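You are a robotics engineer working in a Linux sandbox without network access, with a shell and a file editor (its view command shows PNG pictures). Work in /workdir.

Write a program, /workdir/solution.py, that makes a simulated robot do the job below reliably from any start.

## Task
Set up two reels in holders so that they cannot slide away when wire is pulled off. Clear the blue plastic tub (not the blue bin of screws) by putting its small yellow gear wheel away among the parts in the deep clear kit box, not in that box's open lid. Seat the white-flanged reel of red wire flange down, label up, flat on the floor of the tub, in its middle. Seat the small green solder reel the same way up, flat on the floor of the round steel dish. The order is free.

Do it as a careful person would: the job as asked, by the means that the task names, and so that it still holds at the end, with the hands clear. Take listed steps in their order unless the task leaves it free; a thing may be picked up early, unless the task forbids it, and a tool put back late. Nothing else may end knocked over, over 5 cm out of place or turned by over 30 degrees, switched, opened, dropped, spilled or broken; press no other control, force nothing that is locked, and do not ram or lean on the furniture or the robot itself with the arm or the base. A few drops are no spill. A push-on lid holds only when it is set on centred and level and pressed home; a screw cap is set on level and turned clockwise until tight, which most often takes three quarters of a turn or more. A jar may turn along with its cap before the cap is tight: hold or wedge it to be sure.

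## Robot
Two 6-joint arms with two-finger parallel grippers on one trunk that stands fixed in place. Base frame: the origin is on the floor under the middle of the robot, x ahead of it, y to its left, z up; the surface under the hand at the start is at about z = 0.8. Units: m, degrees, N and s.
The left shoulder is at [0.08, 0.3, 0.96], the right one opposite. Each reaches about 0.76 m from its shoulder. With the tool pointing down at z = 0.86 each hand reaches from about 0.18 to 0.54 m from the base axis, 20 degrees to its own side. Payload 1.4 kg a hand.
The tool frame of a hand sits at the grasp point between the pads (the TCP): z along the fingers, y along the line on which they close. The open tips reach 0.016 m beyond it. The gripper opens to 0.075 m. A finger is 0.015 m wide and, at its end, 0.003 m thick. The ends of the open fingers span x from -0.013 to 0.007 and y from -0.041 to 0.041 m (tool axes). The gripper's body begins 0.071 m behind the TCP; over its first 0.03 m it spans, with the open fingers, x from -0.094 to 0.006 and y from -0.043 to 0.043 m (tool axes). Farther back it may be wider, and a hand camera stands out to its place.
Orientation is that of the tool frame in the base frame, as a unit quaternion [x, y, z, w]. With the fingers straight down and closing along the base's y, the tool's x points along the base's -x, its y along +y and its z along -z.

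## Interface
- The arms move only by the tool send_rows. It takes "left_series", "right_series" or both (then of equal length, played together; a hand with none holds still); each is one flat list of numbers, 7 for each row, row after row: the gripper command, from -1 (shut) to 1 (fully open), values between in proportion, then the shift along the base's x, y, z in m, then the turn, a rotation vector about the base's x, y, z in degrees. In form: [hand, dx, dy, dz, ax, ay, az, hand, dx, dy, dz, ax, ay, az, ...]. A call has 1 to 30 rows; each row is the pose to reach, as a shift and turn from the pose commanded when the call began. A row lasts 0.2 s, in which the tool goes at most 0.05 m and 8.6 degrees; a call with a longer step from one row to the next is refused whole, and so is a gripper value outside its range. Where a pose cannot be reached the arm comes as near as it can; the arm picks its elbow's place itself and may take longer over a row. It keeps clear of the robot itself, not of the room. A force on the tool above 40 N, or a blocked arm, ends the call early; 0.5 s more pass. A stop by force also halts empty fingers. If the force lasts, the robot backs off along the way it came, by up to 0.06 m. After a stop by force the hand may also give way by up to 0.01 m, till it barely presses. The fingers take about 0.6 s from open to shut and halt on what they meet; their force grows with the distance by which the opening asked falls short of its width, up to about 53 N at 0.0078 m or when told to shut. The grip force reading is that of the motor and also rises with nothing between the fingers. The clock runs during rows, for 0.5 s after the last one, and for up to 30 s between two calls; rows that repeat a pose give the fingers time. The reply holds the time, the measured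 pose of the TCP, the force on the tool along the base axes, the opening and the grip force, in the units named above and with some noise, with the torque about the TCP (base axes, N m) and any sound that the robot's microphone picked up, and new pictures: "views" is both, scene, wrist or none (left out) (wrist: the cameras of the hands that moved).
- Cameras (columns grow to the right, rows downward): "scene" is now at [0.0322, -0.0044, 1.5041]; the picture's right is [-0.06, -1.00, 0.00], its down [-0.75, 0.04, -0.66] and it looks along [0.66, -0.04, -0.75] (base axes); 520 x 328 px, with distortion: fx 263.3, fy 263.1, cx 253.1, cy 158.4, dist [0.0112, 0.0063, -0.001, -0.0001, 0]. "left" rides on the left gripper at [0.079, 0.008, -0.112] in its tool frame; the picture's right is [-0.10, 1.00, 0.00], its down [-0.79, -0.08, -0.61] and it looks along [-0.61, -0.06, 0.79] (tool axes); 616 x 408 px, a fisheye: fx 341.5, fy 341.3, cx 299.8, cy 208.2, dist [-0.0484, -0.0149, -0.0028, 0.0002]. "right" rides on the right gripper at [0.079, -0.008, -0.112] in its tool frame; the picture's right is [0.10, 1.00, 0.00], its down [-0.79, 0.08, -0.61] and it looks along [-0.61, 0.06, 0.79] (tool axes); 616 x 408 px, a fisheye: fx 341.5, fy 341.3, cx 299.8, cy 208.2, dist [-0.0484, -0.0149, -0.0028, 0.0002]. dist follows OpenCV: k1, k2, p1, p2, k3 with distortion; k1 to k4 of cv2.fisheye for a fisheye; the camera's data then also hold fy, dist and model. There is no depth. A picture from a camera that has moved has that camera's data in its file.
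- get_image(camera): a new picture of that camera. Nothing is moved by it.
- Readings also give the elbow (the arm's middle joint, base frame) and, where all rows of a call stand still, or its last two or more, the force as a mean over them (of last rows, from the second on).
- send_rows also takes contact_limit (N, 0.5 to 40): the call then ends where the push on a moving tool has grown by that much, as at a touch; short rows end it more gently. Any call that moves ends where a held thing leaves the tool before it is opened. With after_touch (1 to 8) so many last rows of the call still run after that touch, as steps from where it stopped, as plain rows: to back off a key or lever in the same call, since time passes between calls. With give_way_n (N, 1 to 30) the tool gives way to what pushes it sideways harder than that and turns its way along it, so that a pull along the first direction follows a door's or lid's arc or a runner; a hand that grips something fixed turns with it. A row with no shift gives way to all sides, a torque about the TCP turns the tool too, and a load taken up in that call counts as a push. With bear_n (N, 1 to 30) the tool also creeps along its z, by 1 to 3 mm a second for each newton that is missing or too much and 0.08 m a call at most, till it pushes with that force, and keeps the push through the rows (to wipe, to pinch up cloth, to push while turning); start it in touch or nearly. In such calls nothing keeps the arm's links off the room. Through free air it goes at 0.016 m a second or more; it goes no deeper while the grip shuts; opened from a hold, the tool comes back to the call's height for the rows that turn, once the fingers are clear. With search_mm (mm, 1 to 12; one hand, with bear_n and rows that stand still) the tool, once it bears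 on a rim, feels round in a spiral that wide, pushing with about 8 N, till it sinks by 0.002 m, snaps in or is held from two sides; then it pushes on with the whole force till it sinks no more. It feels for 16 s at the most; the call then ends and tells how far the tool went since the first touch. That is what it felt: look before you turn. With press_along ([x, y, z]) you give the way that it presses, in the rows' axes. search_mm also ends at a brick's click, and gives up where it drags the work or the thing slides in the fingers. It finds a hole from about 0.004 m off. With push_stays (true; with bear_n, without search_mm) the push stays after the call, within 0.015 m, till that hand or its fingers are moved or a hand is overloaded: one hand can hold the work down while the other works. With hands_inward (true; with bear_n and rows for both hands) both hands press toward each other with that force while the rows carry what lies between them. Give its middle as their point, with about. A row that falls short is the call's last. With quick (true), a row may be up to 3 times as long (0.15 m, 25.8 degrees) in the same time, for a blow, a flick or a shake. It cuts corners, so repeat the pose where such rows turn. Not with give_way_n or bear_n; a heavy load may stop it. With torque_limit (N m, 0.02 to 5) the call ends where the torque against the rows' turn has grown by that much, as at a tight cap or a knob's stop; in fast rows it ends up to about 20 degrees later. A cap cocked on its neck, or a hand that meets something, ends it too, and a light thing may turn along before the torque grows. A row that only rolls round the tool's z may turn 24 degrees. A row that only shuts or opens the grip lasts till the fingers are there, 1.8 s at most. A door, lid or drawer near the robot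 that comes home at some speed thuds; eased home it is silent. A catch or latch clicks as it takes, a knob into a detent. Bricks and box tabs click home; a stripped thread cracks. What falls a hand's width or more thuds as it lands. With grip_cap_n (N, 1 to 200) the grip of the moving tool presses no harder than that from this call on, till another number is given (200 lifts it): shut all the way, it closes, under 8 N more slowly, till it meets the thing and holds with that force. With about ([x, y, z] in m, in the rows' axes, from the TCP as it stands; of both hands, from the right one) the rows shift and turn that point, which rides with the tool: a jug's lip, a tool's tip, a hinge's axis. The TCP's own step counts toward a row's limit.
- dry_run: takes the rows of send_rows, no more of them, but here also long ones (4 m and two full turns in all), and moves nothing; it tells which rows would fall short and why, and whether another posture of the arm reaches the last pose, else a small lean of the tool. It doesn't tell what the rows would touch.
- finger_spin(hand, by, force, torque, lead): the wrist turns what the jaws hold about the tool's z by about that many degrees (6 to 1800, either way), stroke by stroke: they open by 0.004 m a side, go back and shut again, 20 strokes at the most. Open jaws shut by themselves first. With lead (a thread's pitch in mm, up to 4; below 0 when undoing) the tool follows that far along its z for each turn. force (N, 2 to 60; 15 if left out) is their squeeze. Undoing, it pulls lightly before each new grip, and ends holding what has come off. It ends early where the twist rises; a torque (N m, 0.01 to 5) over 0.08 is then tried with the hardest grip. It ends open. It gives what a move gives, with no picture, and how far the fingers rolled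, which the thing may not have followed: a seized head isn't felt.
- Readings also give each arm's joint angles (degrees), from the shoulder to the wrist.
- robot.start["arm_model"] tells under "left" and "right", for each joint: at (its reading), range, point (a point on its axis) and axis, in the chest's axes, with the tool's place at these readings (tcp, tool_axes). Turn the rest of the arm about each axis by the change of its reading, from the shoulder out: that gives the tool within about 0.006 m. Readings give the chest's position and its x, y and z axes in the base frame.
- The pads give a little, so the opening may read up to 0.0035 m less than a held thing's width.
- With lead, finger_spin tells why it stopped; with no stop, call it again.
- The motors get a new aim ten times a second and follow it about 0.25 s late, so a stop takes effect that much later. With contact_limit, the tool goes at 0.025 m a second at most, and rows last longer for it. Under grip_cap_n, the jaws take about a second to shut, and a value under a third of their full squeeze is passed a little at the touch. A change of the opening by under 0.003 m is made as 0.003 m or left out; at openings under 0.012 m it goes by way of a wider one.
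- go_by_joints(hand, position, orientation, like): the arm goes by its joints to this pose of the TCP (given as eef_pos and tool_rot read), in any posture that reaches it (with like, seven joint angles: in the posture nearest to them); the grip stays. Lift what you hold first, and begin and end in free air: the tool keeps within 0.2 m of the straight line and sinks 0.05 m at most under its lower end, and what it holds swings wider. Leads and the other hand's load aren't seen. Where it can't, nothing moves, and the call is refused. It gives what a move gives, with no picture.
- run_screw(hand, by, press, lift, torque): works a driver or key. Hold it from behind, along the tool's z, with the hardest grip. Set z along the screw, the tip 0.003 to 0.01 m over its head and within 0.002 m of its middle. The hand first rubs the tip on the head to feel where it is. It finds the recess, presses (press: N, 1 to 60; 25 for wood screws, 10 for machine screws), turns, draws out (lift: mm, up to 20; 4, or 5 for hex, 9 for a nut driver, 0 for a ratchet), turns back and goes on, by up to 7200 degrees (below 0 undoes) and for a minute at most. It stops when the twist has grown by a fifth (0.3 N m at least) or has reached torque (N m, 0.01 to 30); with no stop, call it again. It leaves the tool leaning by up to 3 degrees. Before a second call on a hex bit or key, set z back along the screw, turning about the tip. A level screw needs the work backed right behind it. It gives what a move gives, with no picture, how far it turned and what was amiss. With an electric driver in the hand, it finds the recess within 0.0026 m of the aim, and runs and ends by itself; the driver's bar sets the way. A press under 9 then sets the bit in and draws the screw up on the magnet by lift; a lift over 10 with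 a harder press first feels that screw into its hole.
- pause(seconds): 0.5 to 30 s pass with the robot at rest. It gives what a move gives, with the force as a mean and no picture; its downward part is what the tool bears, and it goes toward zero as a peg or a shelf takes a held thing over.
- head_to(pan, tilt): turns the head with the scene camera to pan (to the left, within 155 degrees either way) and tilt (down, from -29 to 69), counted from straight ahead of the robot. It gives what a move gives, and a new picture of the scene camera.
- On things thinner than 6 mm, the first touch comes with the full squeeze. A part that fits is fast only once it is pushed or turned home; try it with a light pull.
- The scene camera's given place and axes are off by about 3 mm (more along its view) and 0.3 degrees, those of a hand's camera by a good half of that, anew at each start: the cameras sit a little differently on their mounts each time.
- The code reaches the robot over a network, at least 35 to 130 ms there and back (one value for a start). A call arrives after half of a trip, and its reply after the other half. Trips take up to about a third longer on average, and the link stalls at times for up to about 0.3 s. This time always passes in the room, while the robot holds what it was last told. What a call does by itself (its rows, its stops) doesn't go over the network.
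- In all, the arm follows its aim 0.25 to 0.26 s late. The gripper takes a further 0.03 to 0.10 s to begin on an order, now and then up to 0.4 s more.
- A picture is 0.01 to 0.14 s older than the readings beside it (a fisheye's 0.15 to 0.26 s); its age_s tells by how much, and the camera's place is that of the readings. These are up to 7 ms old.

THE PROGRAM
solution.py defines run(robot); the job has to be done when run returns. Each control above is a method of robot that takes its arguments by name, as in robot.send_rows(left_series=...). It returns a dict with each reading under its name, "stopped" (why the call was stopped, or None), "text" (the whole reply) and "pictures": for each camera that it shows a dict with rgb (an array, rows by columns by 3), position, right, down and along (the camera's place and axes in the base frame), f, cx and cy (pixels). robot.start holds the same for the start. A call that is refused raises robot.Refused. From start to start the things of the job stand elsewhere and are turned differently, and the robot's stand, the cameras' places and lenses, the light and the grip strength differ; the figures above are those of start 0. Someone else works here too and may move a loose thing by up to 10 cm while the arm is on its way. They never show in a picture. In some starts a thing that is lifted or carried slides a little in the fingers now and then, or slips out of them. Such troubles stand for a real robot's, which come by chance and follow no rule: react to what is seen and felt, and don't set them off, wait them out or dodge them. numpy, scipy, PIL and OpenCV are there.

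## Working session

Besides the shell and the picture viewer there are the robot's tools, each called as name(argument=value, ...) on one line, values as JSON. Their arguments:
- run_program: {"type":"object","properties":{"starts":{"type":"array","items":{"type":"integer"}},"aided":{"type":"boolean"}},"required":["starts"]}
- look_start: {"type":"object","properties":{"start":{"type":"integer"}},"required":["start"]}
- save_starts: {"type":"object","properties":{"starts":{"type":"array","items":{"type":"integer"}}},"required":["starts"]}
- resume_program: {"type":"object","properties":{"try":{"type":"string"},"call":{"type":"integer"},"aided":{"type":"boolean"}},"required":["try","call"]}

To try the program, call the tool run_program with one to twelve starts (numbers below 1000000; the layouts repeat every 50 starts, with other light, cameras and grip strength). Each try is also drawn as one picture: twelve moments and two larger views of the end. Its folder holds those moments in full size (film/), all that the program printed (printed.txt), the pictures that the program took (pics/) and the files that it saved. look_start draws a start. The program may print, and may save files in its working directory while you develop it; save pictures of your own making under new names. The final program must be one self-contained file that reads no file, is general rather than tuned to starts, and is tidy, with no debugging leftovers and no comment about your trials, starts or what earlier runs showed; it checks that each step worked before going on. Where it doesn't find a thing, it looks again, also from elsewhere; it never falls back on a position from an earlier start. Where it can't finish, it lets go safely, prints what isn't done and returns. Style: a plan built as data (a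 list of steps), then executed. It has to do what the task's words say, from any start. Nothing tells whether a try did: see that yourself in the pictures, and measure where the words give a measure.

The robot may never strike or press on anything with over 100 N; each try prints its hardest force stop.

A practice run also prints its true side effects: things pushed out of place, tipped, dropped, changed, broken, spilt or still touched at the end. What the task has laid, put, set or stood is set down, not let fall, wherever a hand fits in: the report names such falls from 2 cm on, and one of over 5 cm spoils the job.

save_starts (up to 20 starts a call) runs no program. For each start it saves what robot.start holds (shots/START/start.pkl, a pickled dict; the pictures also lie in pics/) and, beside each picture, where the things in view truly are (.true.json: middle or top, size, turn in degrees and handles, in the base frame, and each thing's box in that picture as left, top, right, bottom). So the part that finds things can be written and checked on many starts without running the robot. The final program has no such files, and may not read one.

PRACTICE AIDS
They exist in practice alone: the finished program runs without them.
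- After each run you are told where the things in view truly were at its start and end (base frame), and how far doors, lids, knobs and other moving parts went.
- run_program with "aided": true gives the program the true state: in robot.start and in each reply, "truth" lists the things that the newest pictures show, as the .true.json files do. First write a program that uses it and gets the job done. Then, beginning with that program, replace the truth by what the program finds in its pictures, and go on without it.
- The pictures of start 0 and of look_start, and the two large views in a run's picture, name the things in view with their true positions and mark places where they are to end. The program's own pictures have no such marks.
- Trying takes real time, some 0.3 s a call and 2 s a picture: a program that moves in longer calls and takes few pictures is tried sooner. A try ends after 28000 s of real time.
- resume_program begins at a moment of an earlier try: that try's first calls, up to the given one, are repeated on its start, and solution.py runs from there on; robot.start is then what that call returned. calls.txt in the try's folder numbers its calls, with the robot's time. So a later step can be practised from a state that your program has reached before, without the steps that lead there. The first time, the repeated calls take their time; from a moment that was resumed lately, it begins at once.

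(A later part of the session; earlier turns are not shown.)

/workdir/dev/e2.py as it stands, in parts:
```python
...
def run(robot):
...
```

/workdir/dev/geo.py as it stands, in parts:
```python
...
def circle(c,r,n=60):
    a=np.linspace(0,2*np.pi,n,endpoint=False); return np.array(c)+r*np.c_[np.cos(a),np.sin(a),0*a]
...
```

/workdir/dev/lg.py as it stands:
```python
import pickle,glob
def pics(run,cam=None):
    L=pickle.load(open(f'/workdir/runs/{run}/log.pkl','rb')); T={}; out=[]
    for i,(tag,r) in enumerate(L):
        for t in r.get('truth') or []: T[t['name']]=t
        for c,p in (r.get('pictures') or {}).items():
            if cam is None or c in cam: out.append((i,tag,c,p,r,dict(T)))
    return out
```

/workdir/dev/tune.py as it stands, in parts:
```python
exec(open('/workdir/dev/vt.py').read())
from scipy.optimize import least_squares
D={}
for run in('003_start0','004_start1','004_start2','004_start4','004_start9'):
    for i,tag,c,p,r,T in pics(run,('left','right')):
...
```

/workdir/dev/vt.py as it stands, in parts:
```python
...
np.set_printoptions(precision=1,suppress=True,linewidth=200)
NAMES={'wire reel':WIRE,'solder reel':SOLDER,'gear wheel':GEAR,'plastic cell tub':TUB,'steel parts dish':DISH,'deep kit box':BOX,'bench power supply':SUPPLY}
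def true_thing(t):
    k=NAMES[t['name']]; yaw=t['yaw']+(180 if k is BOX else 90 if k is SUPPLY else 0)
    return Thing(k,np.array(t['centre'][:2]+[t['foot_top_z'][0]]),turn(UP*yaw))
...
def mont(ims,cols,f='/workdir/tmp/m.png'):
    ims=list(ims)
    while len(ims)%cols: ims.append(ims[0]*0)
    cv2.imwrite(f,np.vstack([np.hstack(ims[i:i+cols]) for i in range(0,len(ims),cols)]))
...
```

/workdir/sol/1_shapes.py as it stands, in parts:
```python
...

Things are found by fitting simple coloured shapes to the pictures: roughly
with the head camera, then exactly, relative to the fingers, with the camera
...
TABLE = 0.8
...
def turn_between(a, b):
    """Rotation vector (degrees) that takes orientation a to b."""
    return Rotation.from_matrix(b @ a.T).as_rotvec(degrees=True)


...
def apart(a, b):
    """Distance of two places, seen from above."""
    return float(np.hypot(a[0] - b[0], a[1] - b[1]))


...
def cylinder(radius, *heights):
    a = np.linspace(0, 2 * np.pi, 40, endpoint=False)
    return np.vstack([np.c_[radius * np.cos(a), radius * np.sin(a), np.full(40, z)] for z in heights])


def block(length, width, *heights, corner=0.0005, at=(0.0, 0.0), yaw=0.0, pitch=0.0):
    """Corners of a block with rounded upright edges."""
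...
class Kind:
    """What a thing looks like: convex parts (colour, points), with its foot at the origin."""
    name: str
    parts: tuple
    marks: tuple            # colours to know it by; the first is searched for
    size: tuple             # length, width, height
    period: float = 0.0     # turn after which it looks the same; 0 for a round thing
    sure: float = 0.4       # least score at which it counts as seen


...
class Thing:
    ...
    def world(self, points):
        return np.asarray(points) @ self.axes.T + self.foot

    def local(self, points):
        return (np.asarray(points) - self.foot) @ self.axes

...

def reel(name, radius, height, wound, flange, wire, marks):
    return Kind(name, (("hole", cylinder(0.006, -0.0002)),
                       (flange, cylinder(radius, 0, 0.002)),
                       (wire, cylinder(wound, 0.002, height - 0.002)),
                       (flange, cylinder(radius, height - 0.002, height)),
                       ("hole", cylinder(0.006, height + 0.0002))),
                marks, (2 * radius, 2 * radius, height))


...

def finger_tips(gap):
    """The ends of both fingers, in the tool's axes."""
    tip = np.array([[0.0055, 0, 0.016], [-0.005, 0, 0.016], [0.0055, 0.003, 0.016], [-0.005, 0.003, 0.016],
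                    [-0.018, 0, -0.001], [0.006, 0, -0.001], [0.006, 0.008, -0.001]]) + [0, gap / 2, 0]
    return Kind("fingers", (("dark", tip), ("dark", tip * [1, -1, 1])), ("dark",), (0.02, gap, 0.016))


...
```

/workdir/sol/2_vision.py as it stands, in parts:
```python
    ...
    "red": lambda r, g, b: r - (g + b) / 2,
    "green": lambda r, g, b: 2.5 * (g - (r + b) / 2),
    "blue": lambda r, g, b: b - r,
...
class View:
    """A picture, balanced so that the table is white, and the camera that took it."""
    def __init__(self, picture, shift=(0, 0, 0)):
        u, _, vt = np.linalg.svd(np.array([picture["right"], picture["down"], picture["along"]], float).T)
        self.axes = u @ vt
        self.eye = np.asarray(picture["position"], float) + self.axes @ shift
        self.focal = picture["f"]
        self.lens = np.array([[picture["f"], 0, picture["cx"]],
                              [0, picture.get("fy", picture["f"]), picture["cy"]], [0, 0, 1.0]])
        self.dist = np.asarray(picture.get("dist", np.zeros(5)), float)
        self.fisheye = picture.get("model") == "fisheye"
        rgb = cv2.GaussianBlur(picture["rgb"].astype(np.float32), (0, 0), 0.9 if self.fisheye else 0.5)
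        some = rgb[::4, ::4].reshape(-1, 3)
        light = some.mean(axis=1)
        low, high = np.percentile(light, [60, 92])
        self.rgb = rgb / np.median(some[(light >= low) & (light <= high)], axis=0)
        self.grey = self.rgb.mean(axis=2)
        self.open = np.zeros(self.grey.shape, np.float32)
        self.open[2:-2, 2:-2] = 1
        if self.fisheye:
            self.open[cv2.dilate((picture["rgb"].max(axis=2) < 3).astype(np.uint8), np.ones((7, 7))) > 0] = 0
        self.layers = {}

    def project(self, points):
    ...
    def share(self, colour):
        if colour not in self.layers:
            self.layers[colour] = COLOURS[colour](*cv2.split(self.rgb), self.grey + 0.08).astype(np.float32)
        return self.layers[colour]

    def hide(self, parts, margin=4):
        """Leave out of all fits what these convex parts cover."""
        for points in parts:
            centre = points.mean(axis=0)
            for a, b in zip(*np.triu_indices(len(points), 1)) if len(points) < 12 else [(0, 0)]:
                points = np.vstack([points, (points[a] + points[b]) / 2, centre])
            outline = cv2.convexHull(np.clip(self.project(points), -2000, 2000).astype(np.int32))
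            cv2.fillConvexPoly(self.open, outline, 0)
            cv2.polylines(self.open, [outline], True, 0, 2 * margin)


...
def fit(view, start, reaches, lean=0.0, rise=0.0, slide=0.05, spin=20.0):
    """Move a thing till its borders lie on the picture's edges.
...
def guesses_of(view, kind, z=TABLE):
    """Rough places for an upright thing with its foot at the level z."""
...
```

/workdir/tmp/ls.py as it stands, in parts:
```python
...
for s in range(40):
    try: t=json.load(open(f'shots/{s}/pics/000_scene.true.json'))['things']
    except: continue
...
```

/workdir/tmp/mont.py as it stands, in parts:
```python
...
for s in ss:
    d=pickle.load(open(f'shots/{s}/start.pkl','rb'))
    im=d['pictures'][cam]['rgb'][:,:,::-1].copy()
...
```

View /workdir/tmp/m.png

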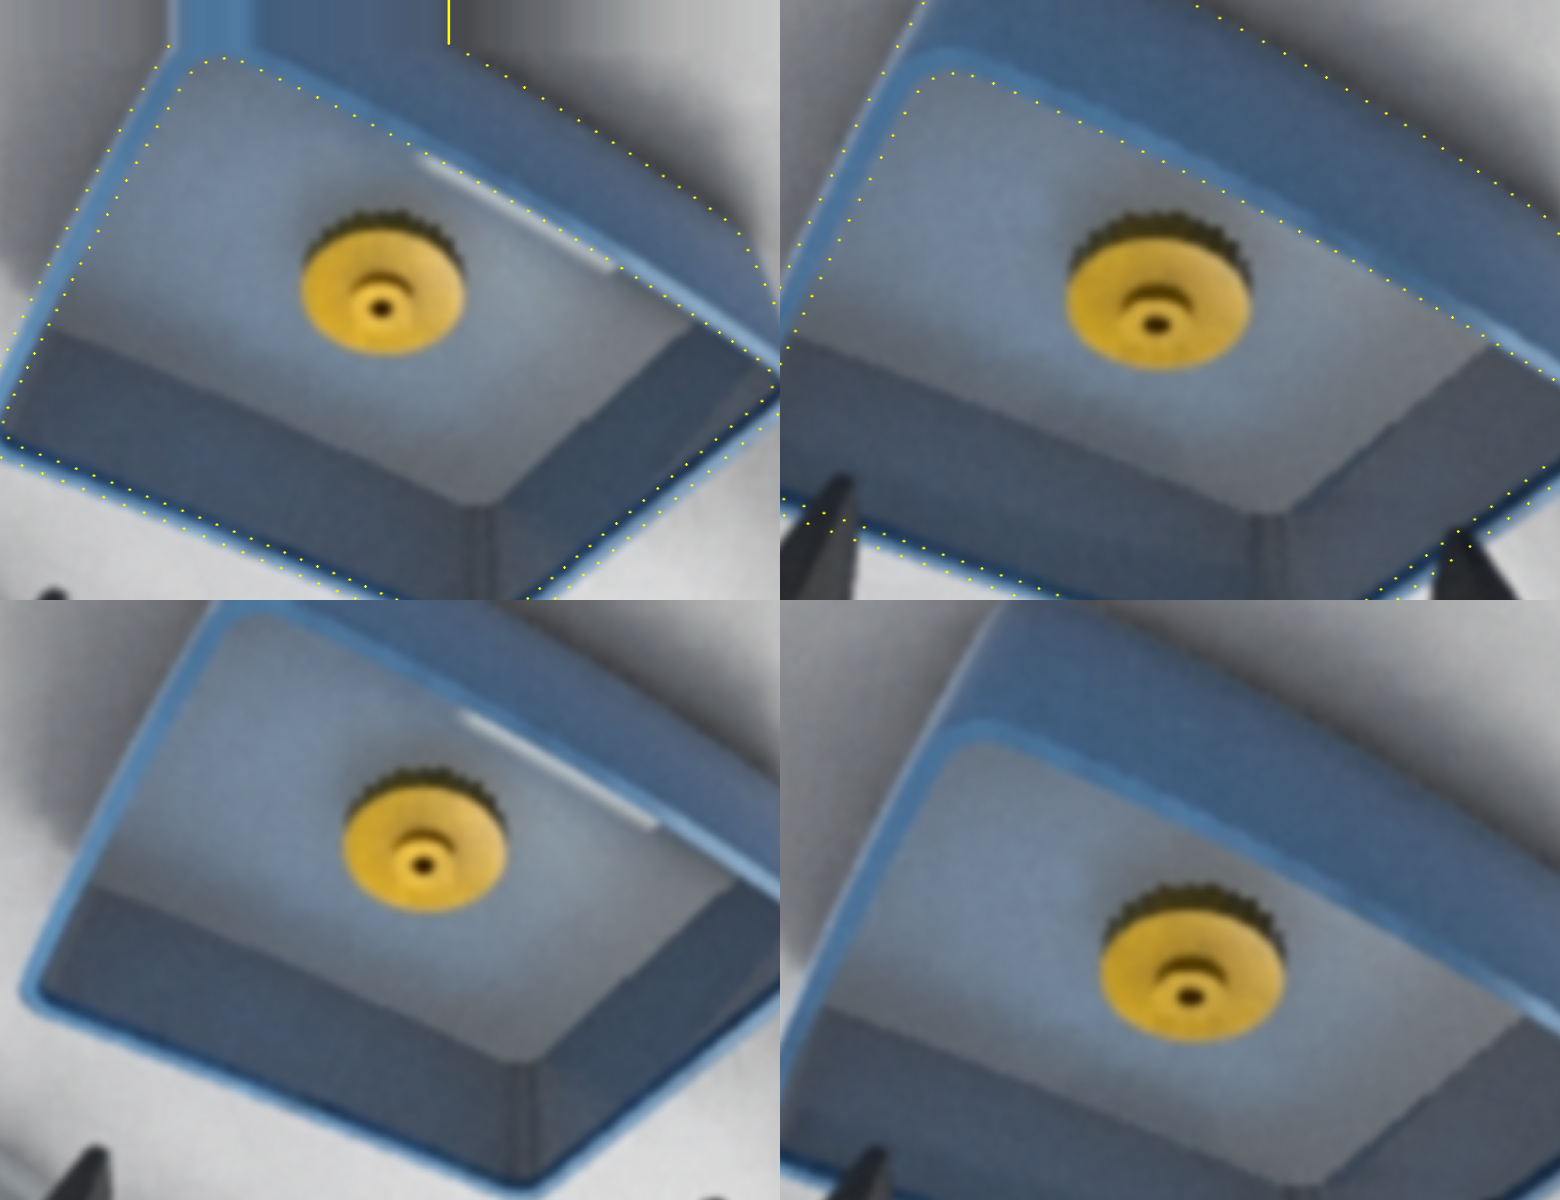

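```bash
cd /workdir; cat > tmp/a.py <<'E'
exec(open('/workdir/dev/vt.py').read())
acc=[];accd=[]
u,v_=np.meshgrid(np.arange(.13,-.13,-.0004),np.arange(.13,-.13,-.0004),indexing='ij')
for s in range(40):
    d=pickle.load(open(f'shots/{s}/start.pkl','rb')); v=View(d['pictures']['scene'])
    T={t['name']:t for t in json.load(open(f'shots/{s}/pics/000_scene.true.json'))['things']}
    tub=fit(v,true_thing(T['plastic cell tub']),(4,3,2),spin=.1); off=tub.foot-true_thing(T['plastic cell tub']).foot
    b=true_thing(T['deep kit box'])
    uv=v.project(b.world(np.stack([u,v_,0*u+.05],-1).reshape(-1,3))+off*1.15).reshape(*u.shape,2).astype(np.float32)
    acc.append(cv2.remap(v.rgb,uv,None,cv2.INTER_CUBIC))
im=np.clip(np.median(acc,0)[:,:,::-1]*230,0,255).astype(np.uint8)
def grid(im):
    for k in np.arange(-.12,.13,.02):
        p=int((.13-k)/.0004); 
        for q in np.arange(-.12,.13,.02): cv2.circle(im,(p,int((.13-q)/.0004)),1,(0,255,0),-1)
        cv2.putText(im,f'{k*100:.0f}',(p-6,12),0,.4,(0,0,0)); cv2.putText(im,f'{k*100:.0f}',(0,p+4),0,.4,(0,0,0))
    return im
ims=[grid(im)]
K=replace(BOX,parts=(("navy", block(0.023, 0.012, 0.038, 0.058, at=(0.002, -0.058), yaw=16)),("dark", block(0.016, 0.019, 0.038, 0.055, at=(-0.011, 0.003), yaw=13)),("dark", block(0.003, 0.036, 0.038, 0.065, at=(-0.069, 0.017))),("dark",block(.014,.008,.0555,.0585,at=(-.089,-.041),yaw=10))))
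P=pics('003_start0',('right',)); i,tag,c,p,r,T=[q for q in P if q[1]=='box'][0]
v=View(p); b=fit(v,replace(true_thing(T['deep kit box']),kind=K),(16,12,8,4,2,2),lean=4,rise=.006)
uv=v.project(b.world(np.stack([u,v_,0*u+.05],-1).reshape(-1,3))).reshape(*u.shape,2).astype(np.float32)
ims.append(grid(np.clip(cv2.remap(v.rgb,uv,None,cv2.INTER_CUBIC)[:,:,::-1]*230,0,255).astype(np.uint8)))
print(b.local(v.eye)*1000, (b.foot-true_thing(T['deep kit box']).foot)*1000)
mont(ims,2)
E
python3 tmp/a.py
```

```text
Traceback (most recent call last):
  File "/workdir/tmp/a.py", line 21, in <module>
    v=View(p); b=fit(v,replace(true_thing(T['deep kit box']),kind=K),(16,12,8,4,2,2),lean=4,rise=.006)
                 ~~~^^^^^^^^^^^^^^^^^^^^^^^^^^^^^^^^^^^^^^^^^^^^^^^^^^^^^^^^^^^^^^^^^^^^^^^^^^^^^^^^^^
  File "<string>", line 393, in fit
  File "<string>", line 328, in likeness
  File "<string>", line 295, in patch
ValueError: need at least one array to concatenate
```

View /workdir/tmp/m.png

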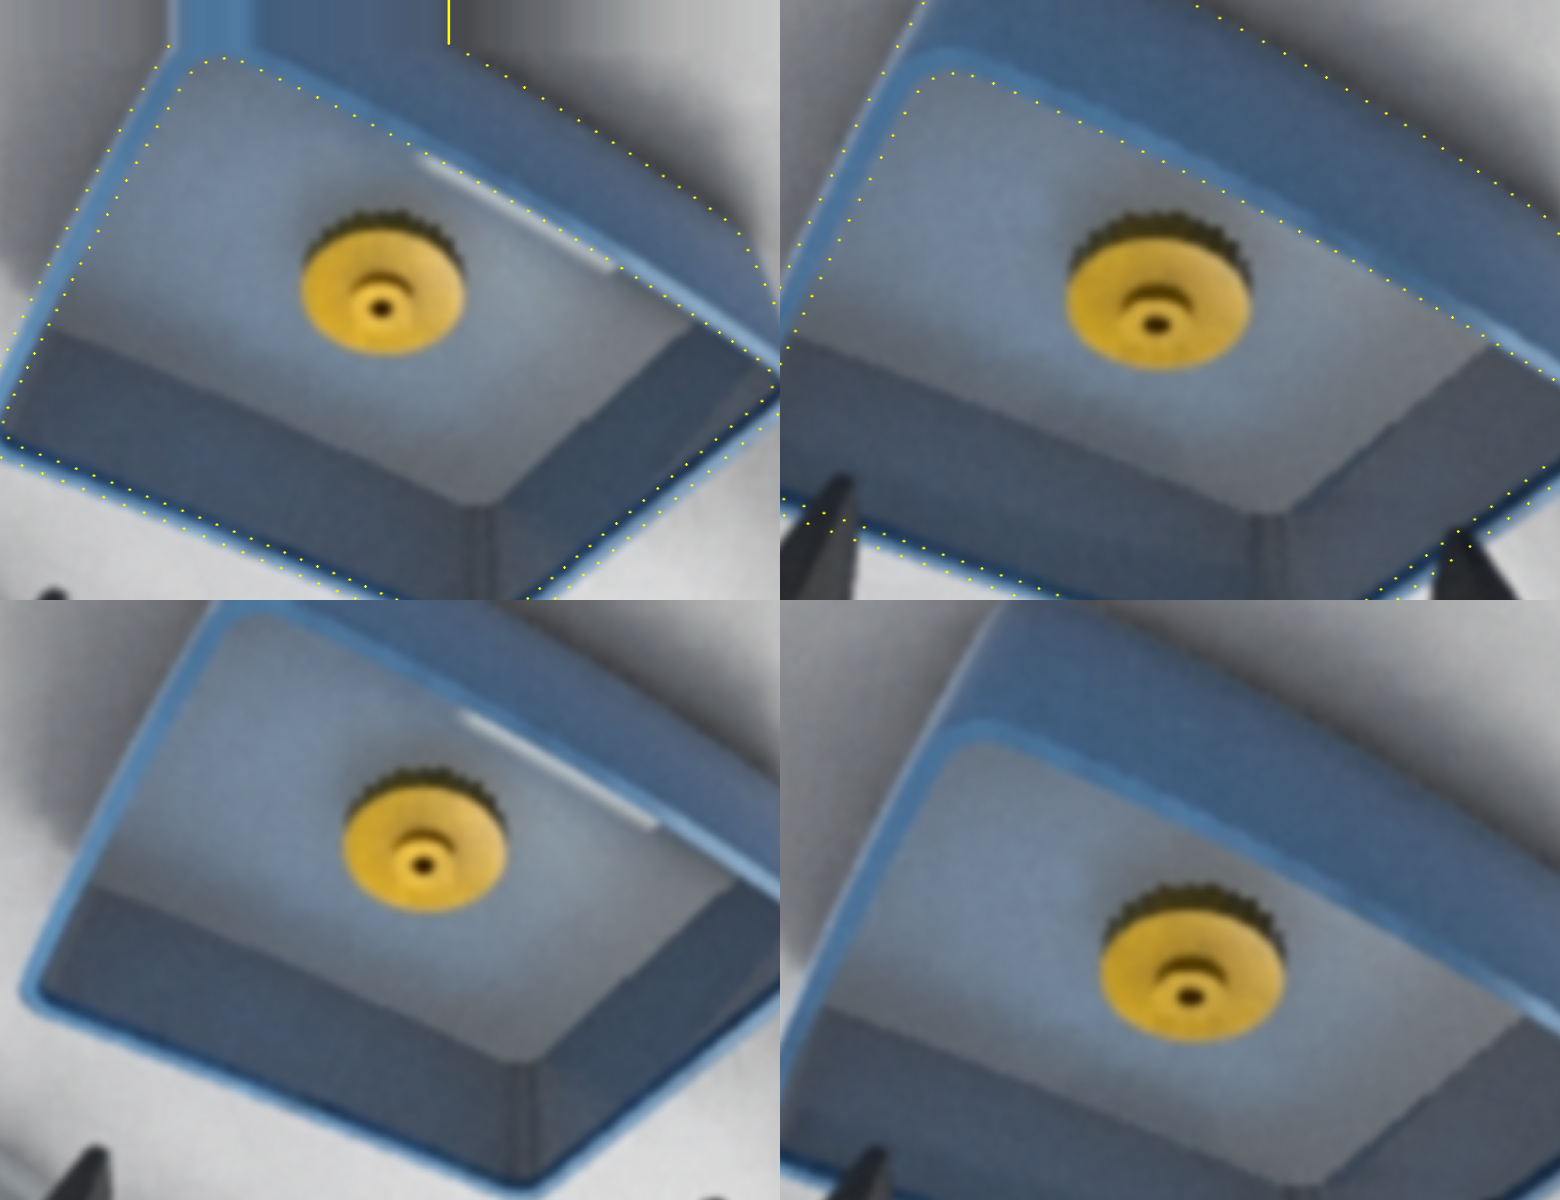

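```bash
cd /workdir; sed -i 's/^K=replace(BOX,/K=replace(BOX,marks=("navy",),/' tmp/a.py; python3 tmp/a.py
```

```text
[-184.2 -182.8  236.5] [4.8 7.7 5.4]
```

View /workdir/tmp/m.png

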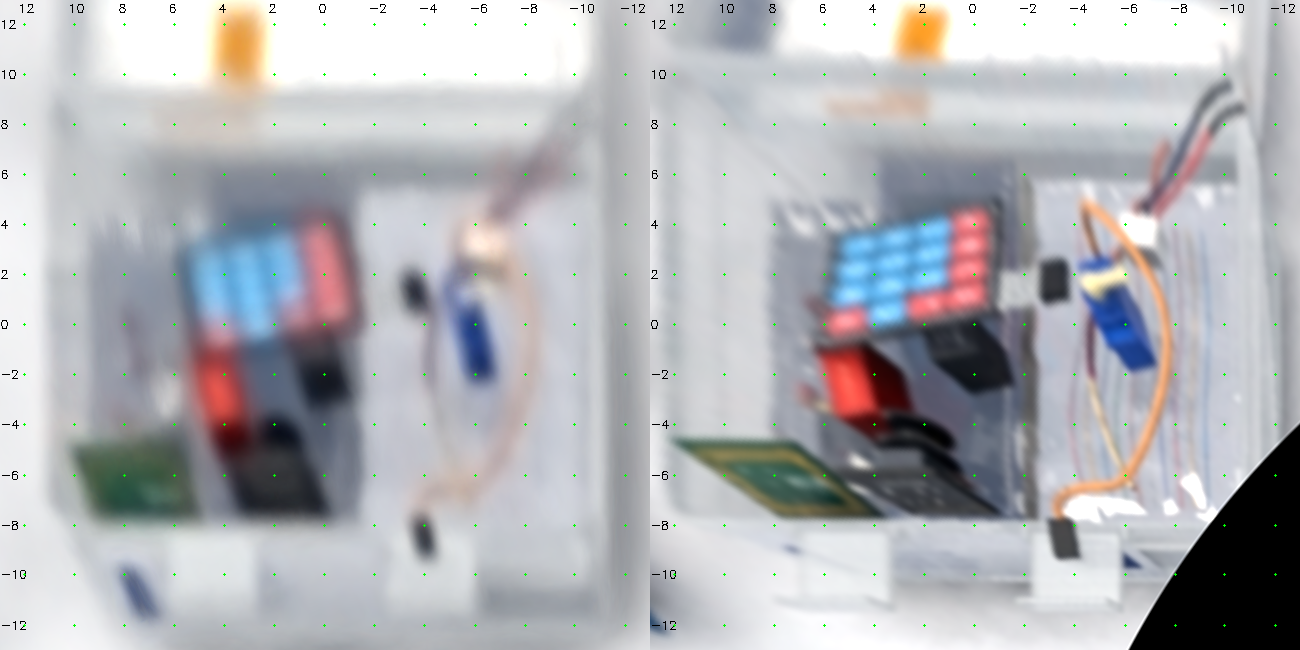

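```bash
cd /workdir; python3 - <<'E'
import re
s=open('sol/1_shapes.py').read()
a=s.index('def reel(name'); b=s.index('def finger_tips')
s=s[:a]+'''def reel(name, radius, height, thick, wound, flange, wire, marks):
    parts = (("hole", cylinder(0.0057, -0.0002)),
             (flange, cylinder(radius, 0, thick)),
             (wire, cylinder(wound, thick, height - thick)),
             (flange, cylinder(radius, height - thick, height)),
             ("hole", cylinder(0.0057, height + 0.0002)))
    return Kind(name, (2 * radius, 2 * radius, height), parts, marks, (cylinder(radius, 0, height),))


TUB_FLOOR, DISH_FLOOR, BOX_FLOOR = 0.004, 0.014, 0.038
WIRE = reel("wire reel", 0.035, 0.045, 0.0028, 0.0292, "plain", "red", ("red", "hole"))
SOLDER = reel("solder reel", 0.026, 0.0264, 0.0017, 0.0219, "green", "steel", ("green",))
GEAR = Kind("gear wheel", (0.026, 0.026, 0.006), (("yellow", cylinder(0.013, 0.0055, 0.006)),), ("yellow",),
            (cylinder(0.013, 0, 0.01),))
TUB = Kind("tub", (0.084, 0.1, 0.036),
           (("blue", np.vstack([block(0.0804, 0.0964, 0, corner=0.0065), block(0.084, 0.1, 0.034, 0.036, corner=0.0065)])),
            ("inside", block(0.0762, 0.0922, 0.0361, corner=0.005))),
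           ("blue",), (block(0.084, 0.1, 0.036, corner=0.0065), block(0.077, 0.093, TUB_FLOOR, corner=0.004)), period=180)
DISH = Kind("dish", (0.129, 0.129, 0.03),
            (("steel", np.vstack([cylinder(0.056, 0.012), cylinder(0.0645, 0.029)])), ("steel", cylinder(0.063, 0.03))),
            (), (cylinder(0.065, 0.03), cylinder(0.055, DISH_FLOOR)), sure=0.3)
BOX_PARTS = (("blue", block(0.041, 0.043, 0.052, at=(0.018, 0.031), yaw=13, pitch=16)),
             ("pink", block(0.042, 0.013, 0.044, at=(0.027, 0.001), yaw=13, pitch=16)),
             ("navy", block(0.023, 0.012, 0.038, 0.058, at=(0.002, -0.058), yaw=16)),
             ("red", block(0.028, 0.015, 0.038, 0.053, at=(-0.023, 0.042), yaw=10)),
             ("dark", block(0.016, 0.019, 0.038, 0.055, at=(-0.011, 0.003), yaw=13)),
             ("dark", block(0.004, 0.036, 0.038, 0.065, at=(-0.068, 0.017))),
             ("dark", block(0.02, 0.022, 0.04, 0.062, at=(-0.054, 0.017), corner=0.004)),
             ("dark", block(0.014, 0.008, 0.0555, 0.0585, at=(-0.089, -0.041), yaw=10)),
             ("green", block(0.004, 0.044, 0.035, 0.061, at=(-0.066, 0.076))))
BOX_LEAD = (block(0.008, 0.03, 0.06, at=(-0.07, -0.05)), block(0.035, 0.005, 0.063, at=(-0.05, -0.071), yaw=-22),
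            block(0.07, 0.005, 0.072, at=(0, -0.078)), block(0.032, 0.012, 0.067, at=(0.002, -0.058), yaw=16))
BOX = Kind("kit box", (0.177, 0.218, 0.055), BOX_PARTS, ("blue", "navy", "red", "dark"),
           (block(0.03, 0.13, 0.056, at=(-0.1, 0)), block(0.177, 0.218, 0.055), block(0.162, 0.204, BOX_FLOOR),
            block(0.17, 0.218, 0.055, at=(0.175, 0)), *(points for _, points in BOX_PARTS), *BOX_LEAD),
           period=360, sure=0.25)
SUPPLY = Kind("power supply", (0.131, 0.171, 0.129),
              (("plain", block(0.131, 0.171, 0, 0.129)), ("dark", block(0.001, 0.171, 0.005, 0.129, at=(-0.066, 0)))),
              ("dark",), (block(0.155, 0.171, 0.129, at=(-0.012, 0)),), period=360)


'''+s[b:]
a=s.index('    """What a thing looks like'); b=s.index('    period: float')
s=s[:a]+'''    """The shape of a thing, with its foot at the origin."""
    name: str
    size: tuple             # length, width, height
    parts: tuple            # what is seen of it: convex parts as (colour, points)
    marks: tuple = ()       # colours to know it by; the first is searched for
    solids: tuple = ()      # what a hand may hit: convex plateaus, the later on or within the earlier
'''+s[b:]
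s=s.replace('Kind("fingers", (("dark", tip), ("dark", tip * [1, -1, 1])), ("dark",), (0.02, gap, 0.016))','Kind("fingers", (0.02, gap, 0.016), (("dark", tip), ("dark", tip * [1, -1, 1])), ("dark",))')
open('sol/1_shapes.py','w').write(s)
s=open('sol/2_vision.py').read()
s=s.replace('''    "green": lambda r, g, b: 2.5''','''    "pink": lambda r, g, b: r - (g + b) / 2,
    "green": lambda r, g, b: 2.5''')
s=s.replace('''            self.open[cv2.dilate((picture["rgb"].max(axis=2) < 3).astype(np.uint8), np.ones((7, 7))) > 0] = 0
''','''            rows, columns = np.indices(self.grey.shape)
            self.open[np.hypot(columns - picture["cx"], rows - picture["cy"]) > 0.92 * self.focal] = 0
''')
s=s.replace('''            centre = points.mean(axis=0)
            for a, b in zip(*np.triu_indices(len(points), 1)) if len(points) < 12 else [(0, 0)]:
                points = np.vstack([points, (points[a] + points[b]) / 2, centre])
''','''            points = np.vstack([points, (points + np.roll(points, 1, axis=0)) / 2])
''')
s+='''

def find(view, kind, levels=(TABLE,)):
    """The best match for an upright thing in a picture of the head camera, or None."""
    found = [fit(view, guess, (4, 3, 2)) for z in levels for guess in guesses_of(view, kind, z)]
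    best = max(found, key=lambda thing: thing.score, default=None)
    return best if best and best.score >= kind.sure else None
'''
open('sol/2_vision.py','w').write(s)
E
cat > dev/t_scene.py <<'E'
exec(open('/workdir/dev/vt.py').read())
S=[]
for s in range(40):
    d=pickle.load(open(f'/workdir/shots/{s}/start.pkl','rb'))
    T={t['name']:t for c in('scene','left','right') for t in json.load(open(f'/workdir/shots/{s}/pics/000_{c}.true.json'))['things']}
    S.append((s,View(d['pictures']['scene']),T))
for run in('004_start1','004_start2','004_start4','004_start9'):
    q=pics(run,('scene',))[1]; S.append((run[4:],View(q[3]),q[5]))
for n,k in NAMES.items():
    if len(sys.argv)>1 and sys.argv[1] not in n: continue
    E=[];bad=[];sec=[];t0=time.time()
    for s,v,T in S:
        if n not in T: continue
        th=true_thing(T[n]); F=sorted([fit(v,g,(4,3,2)) for g in guesses_of(v,k,th.foot[2])],key=lambda t:-t.score)
        good=[f for f in F if apart(f.foot,th.foot)<.02]; oth=[f for f in F if apart(f.foot,th.foot)>=.02]
        if oth: sec.append((round(oth[0].score,2),s,np.round(oth[0].foot[:2],2).tolist()))
        if good:
            f=good[0]; dy=(turn_between(th.axes,f.axes)[2]+k.period/2)%k.period-k.period/2 if k.period else 0
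            E.append([*(f.foot-th.foot)[:2]*1000,dy,f.score*100])
            if f.score<k.sure or (oth and oth[0].score>f.score): bad.append((s,round(f.score,2)))
        else: bad.append((s,None))
    E=np.array(E); print(n,len(E),'mean',E.mean(0),'sd',E.std(0),'max',abs(E).max(0),'score pct',np.percentile(E[:,3],[0,10,50]),'t',round((time.time()-t0)/len(S),2)); print('   bad',bad,'\n   false',sorted(sec,key=lambda x:-x[0])[:3])
E
python3 dev/t_scene.py
```

```text
wire reel 44 mean [ 2.5  1.1  0.  61.8] sd [4.2 2.9 0.  9.3] max [12.6  7.7  0.  75.1] score pct [37.8 51.3 63.5] t 0.07
   bad [(4, 0.38), (10, 0.38)] 
   false [(0.38, 25, [0.39, -0.41]), (0.35, 9, [0.4, -0.42]), (0.34, 5, [0.76, -0.0])]
solder reel 40 mean [ 2.2  2.2  0.  58.2] sd [4.6 3.7 0.  6.1] max [11.5  8.3  0.  69. ] score pct [41.  51.9 58.5] t 0.05
   bad [(2, None), (10, None), ('start2', None)] 
   false [(0.52, 33, [0.53, -0.48]), (0.46, 'start2', [0.46, 0.29]), (0.44, 4, [0.59, -0.48])]
gear wheel 44 mean [ 1.7  1.7  0.  86.4] sd [4.5 2.9 0.  1.8] max [13.1  7.4  0.  88.5] score pct [80.2 84.8 86.8] t 0.02
   bad [] 
   false [(0.68, 5, [0.9, 0.2]), (0.54, 24, [0.91, 0.16]), (0.51, 14, [0.93, 0.15])]
plastic cell tub 44 mean [ 3.3  1.2  0.2 89.7] sd [4.7 3.  0.5 3.4] max [14.7  8.3  1.  96. ] score pct [79.4 85.7 90.1] t 0.22
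   bad [] 
   false [(0.84, 'start4', [0.4, -0.6]), (0.81, 'start9', [0.45, -0.51]), (0.76, 38, [0.45, -0.5])]
steel parts dish 42 mean [ 3.1  1.9  0.  80.2] sd [4.3 3.4 0.  4.6] max [13.4  8.6  0.  90.5] score pct [70.4 74.1 80.8] t 0.08
   bad [] 
   false [(0.78, 33, [0.46, 0.1]), (0.76, 27, [0.51, -0.04]), (0.75, 22, [0.46, 0.01])]
deep kit box 33 mean [ 4.9  0.8 -1.3 59.9] sd [6.7 3.6 0.8 4.6] max [18.1  9.   4.3 68.1] score pct [50.4 54.3 60.6] t 1.31
   bad [(0, None), (2, None), (7, None), (13, None), (16, None), (18, None), (21, None), (25, None), (27, None), (32, None), (34, None)] 
   false [(0.16, 7, [0.68, -0.06]), (0.16, 8, [0.94, -0.18]), (0.15, 3, [0.91, 0.12])]
bench power supply 5 mean [ 8.2  4.   5.  63.9] sd [ 2.9 11.4  7.4  6.5] max [12.3 14.5 12.7 76.8] score pct [59.6 60.  61.2] t 0.73
   bad [(0, None), (1, None), (3, None), (4, None), (5, None), (6, None), (7, None), (8, None), (9, None), (10, None), (11, None), (12, None), (13, None), (15, None), (16, None), (17, None), (18, None), (20, None), (21, None), (22, None), (23, None), (24, None), (25, None), (26, None), (27, None), (28, None), (29, None), (31, None), (32, None), (33, None), (34, None), (35, None), (36, None), (37, None), (38, None), (39, None), ('start1', None), ('start4', None), ('start9', None)] 
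   false [(0.88, 'start9', [0.63, -0.37]), (0.8, 'start1', [0.59, -0.43]), (0.78, 23, [0.38, 0.64])]
```

```bash
cd /workdir; cat > tmp/a.py <<'E'
exec(open('/workdir/dev/vt.py').read())
ims=[]
for s in (0,2,7,33):
    d=pickle.load(open(f'shots/{s}/start.pkl','rb')); v=View(d['pictures']['scene'])
    a=np.clip(v.rgb[:,:,::-1]*200,0,255).astype(np.uint8)
    b=(np.dstack([v.share('blue'),v.share('green'),v.share('red')])*255).astype(np.uint8)
    b[...,1]=np.maximum(b[...,1],v.share('yellow')*255); b[...,2]=np.maximum(b[...,2],np.maximum(v.share('yellow')*255,v.share('navy')*140))
    c=v.project([.55,-.15,.8])[0].astype(int); f=lambda im: cv2.resize(cv2.getRectSubPix(im,(260,125),(float(c[0]),float(c[1]))),None,fx=3,fy=3,interpolation=cv2.INTER_NEAREST)
    ims+=[f(a),f(b)]
mont(ims,2)
E
python3 tmp/a.py
```

```text
(no output)
```

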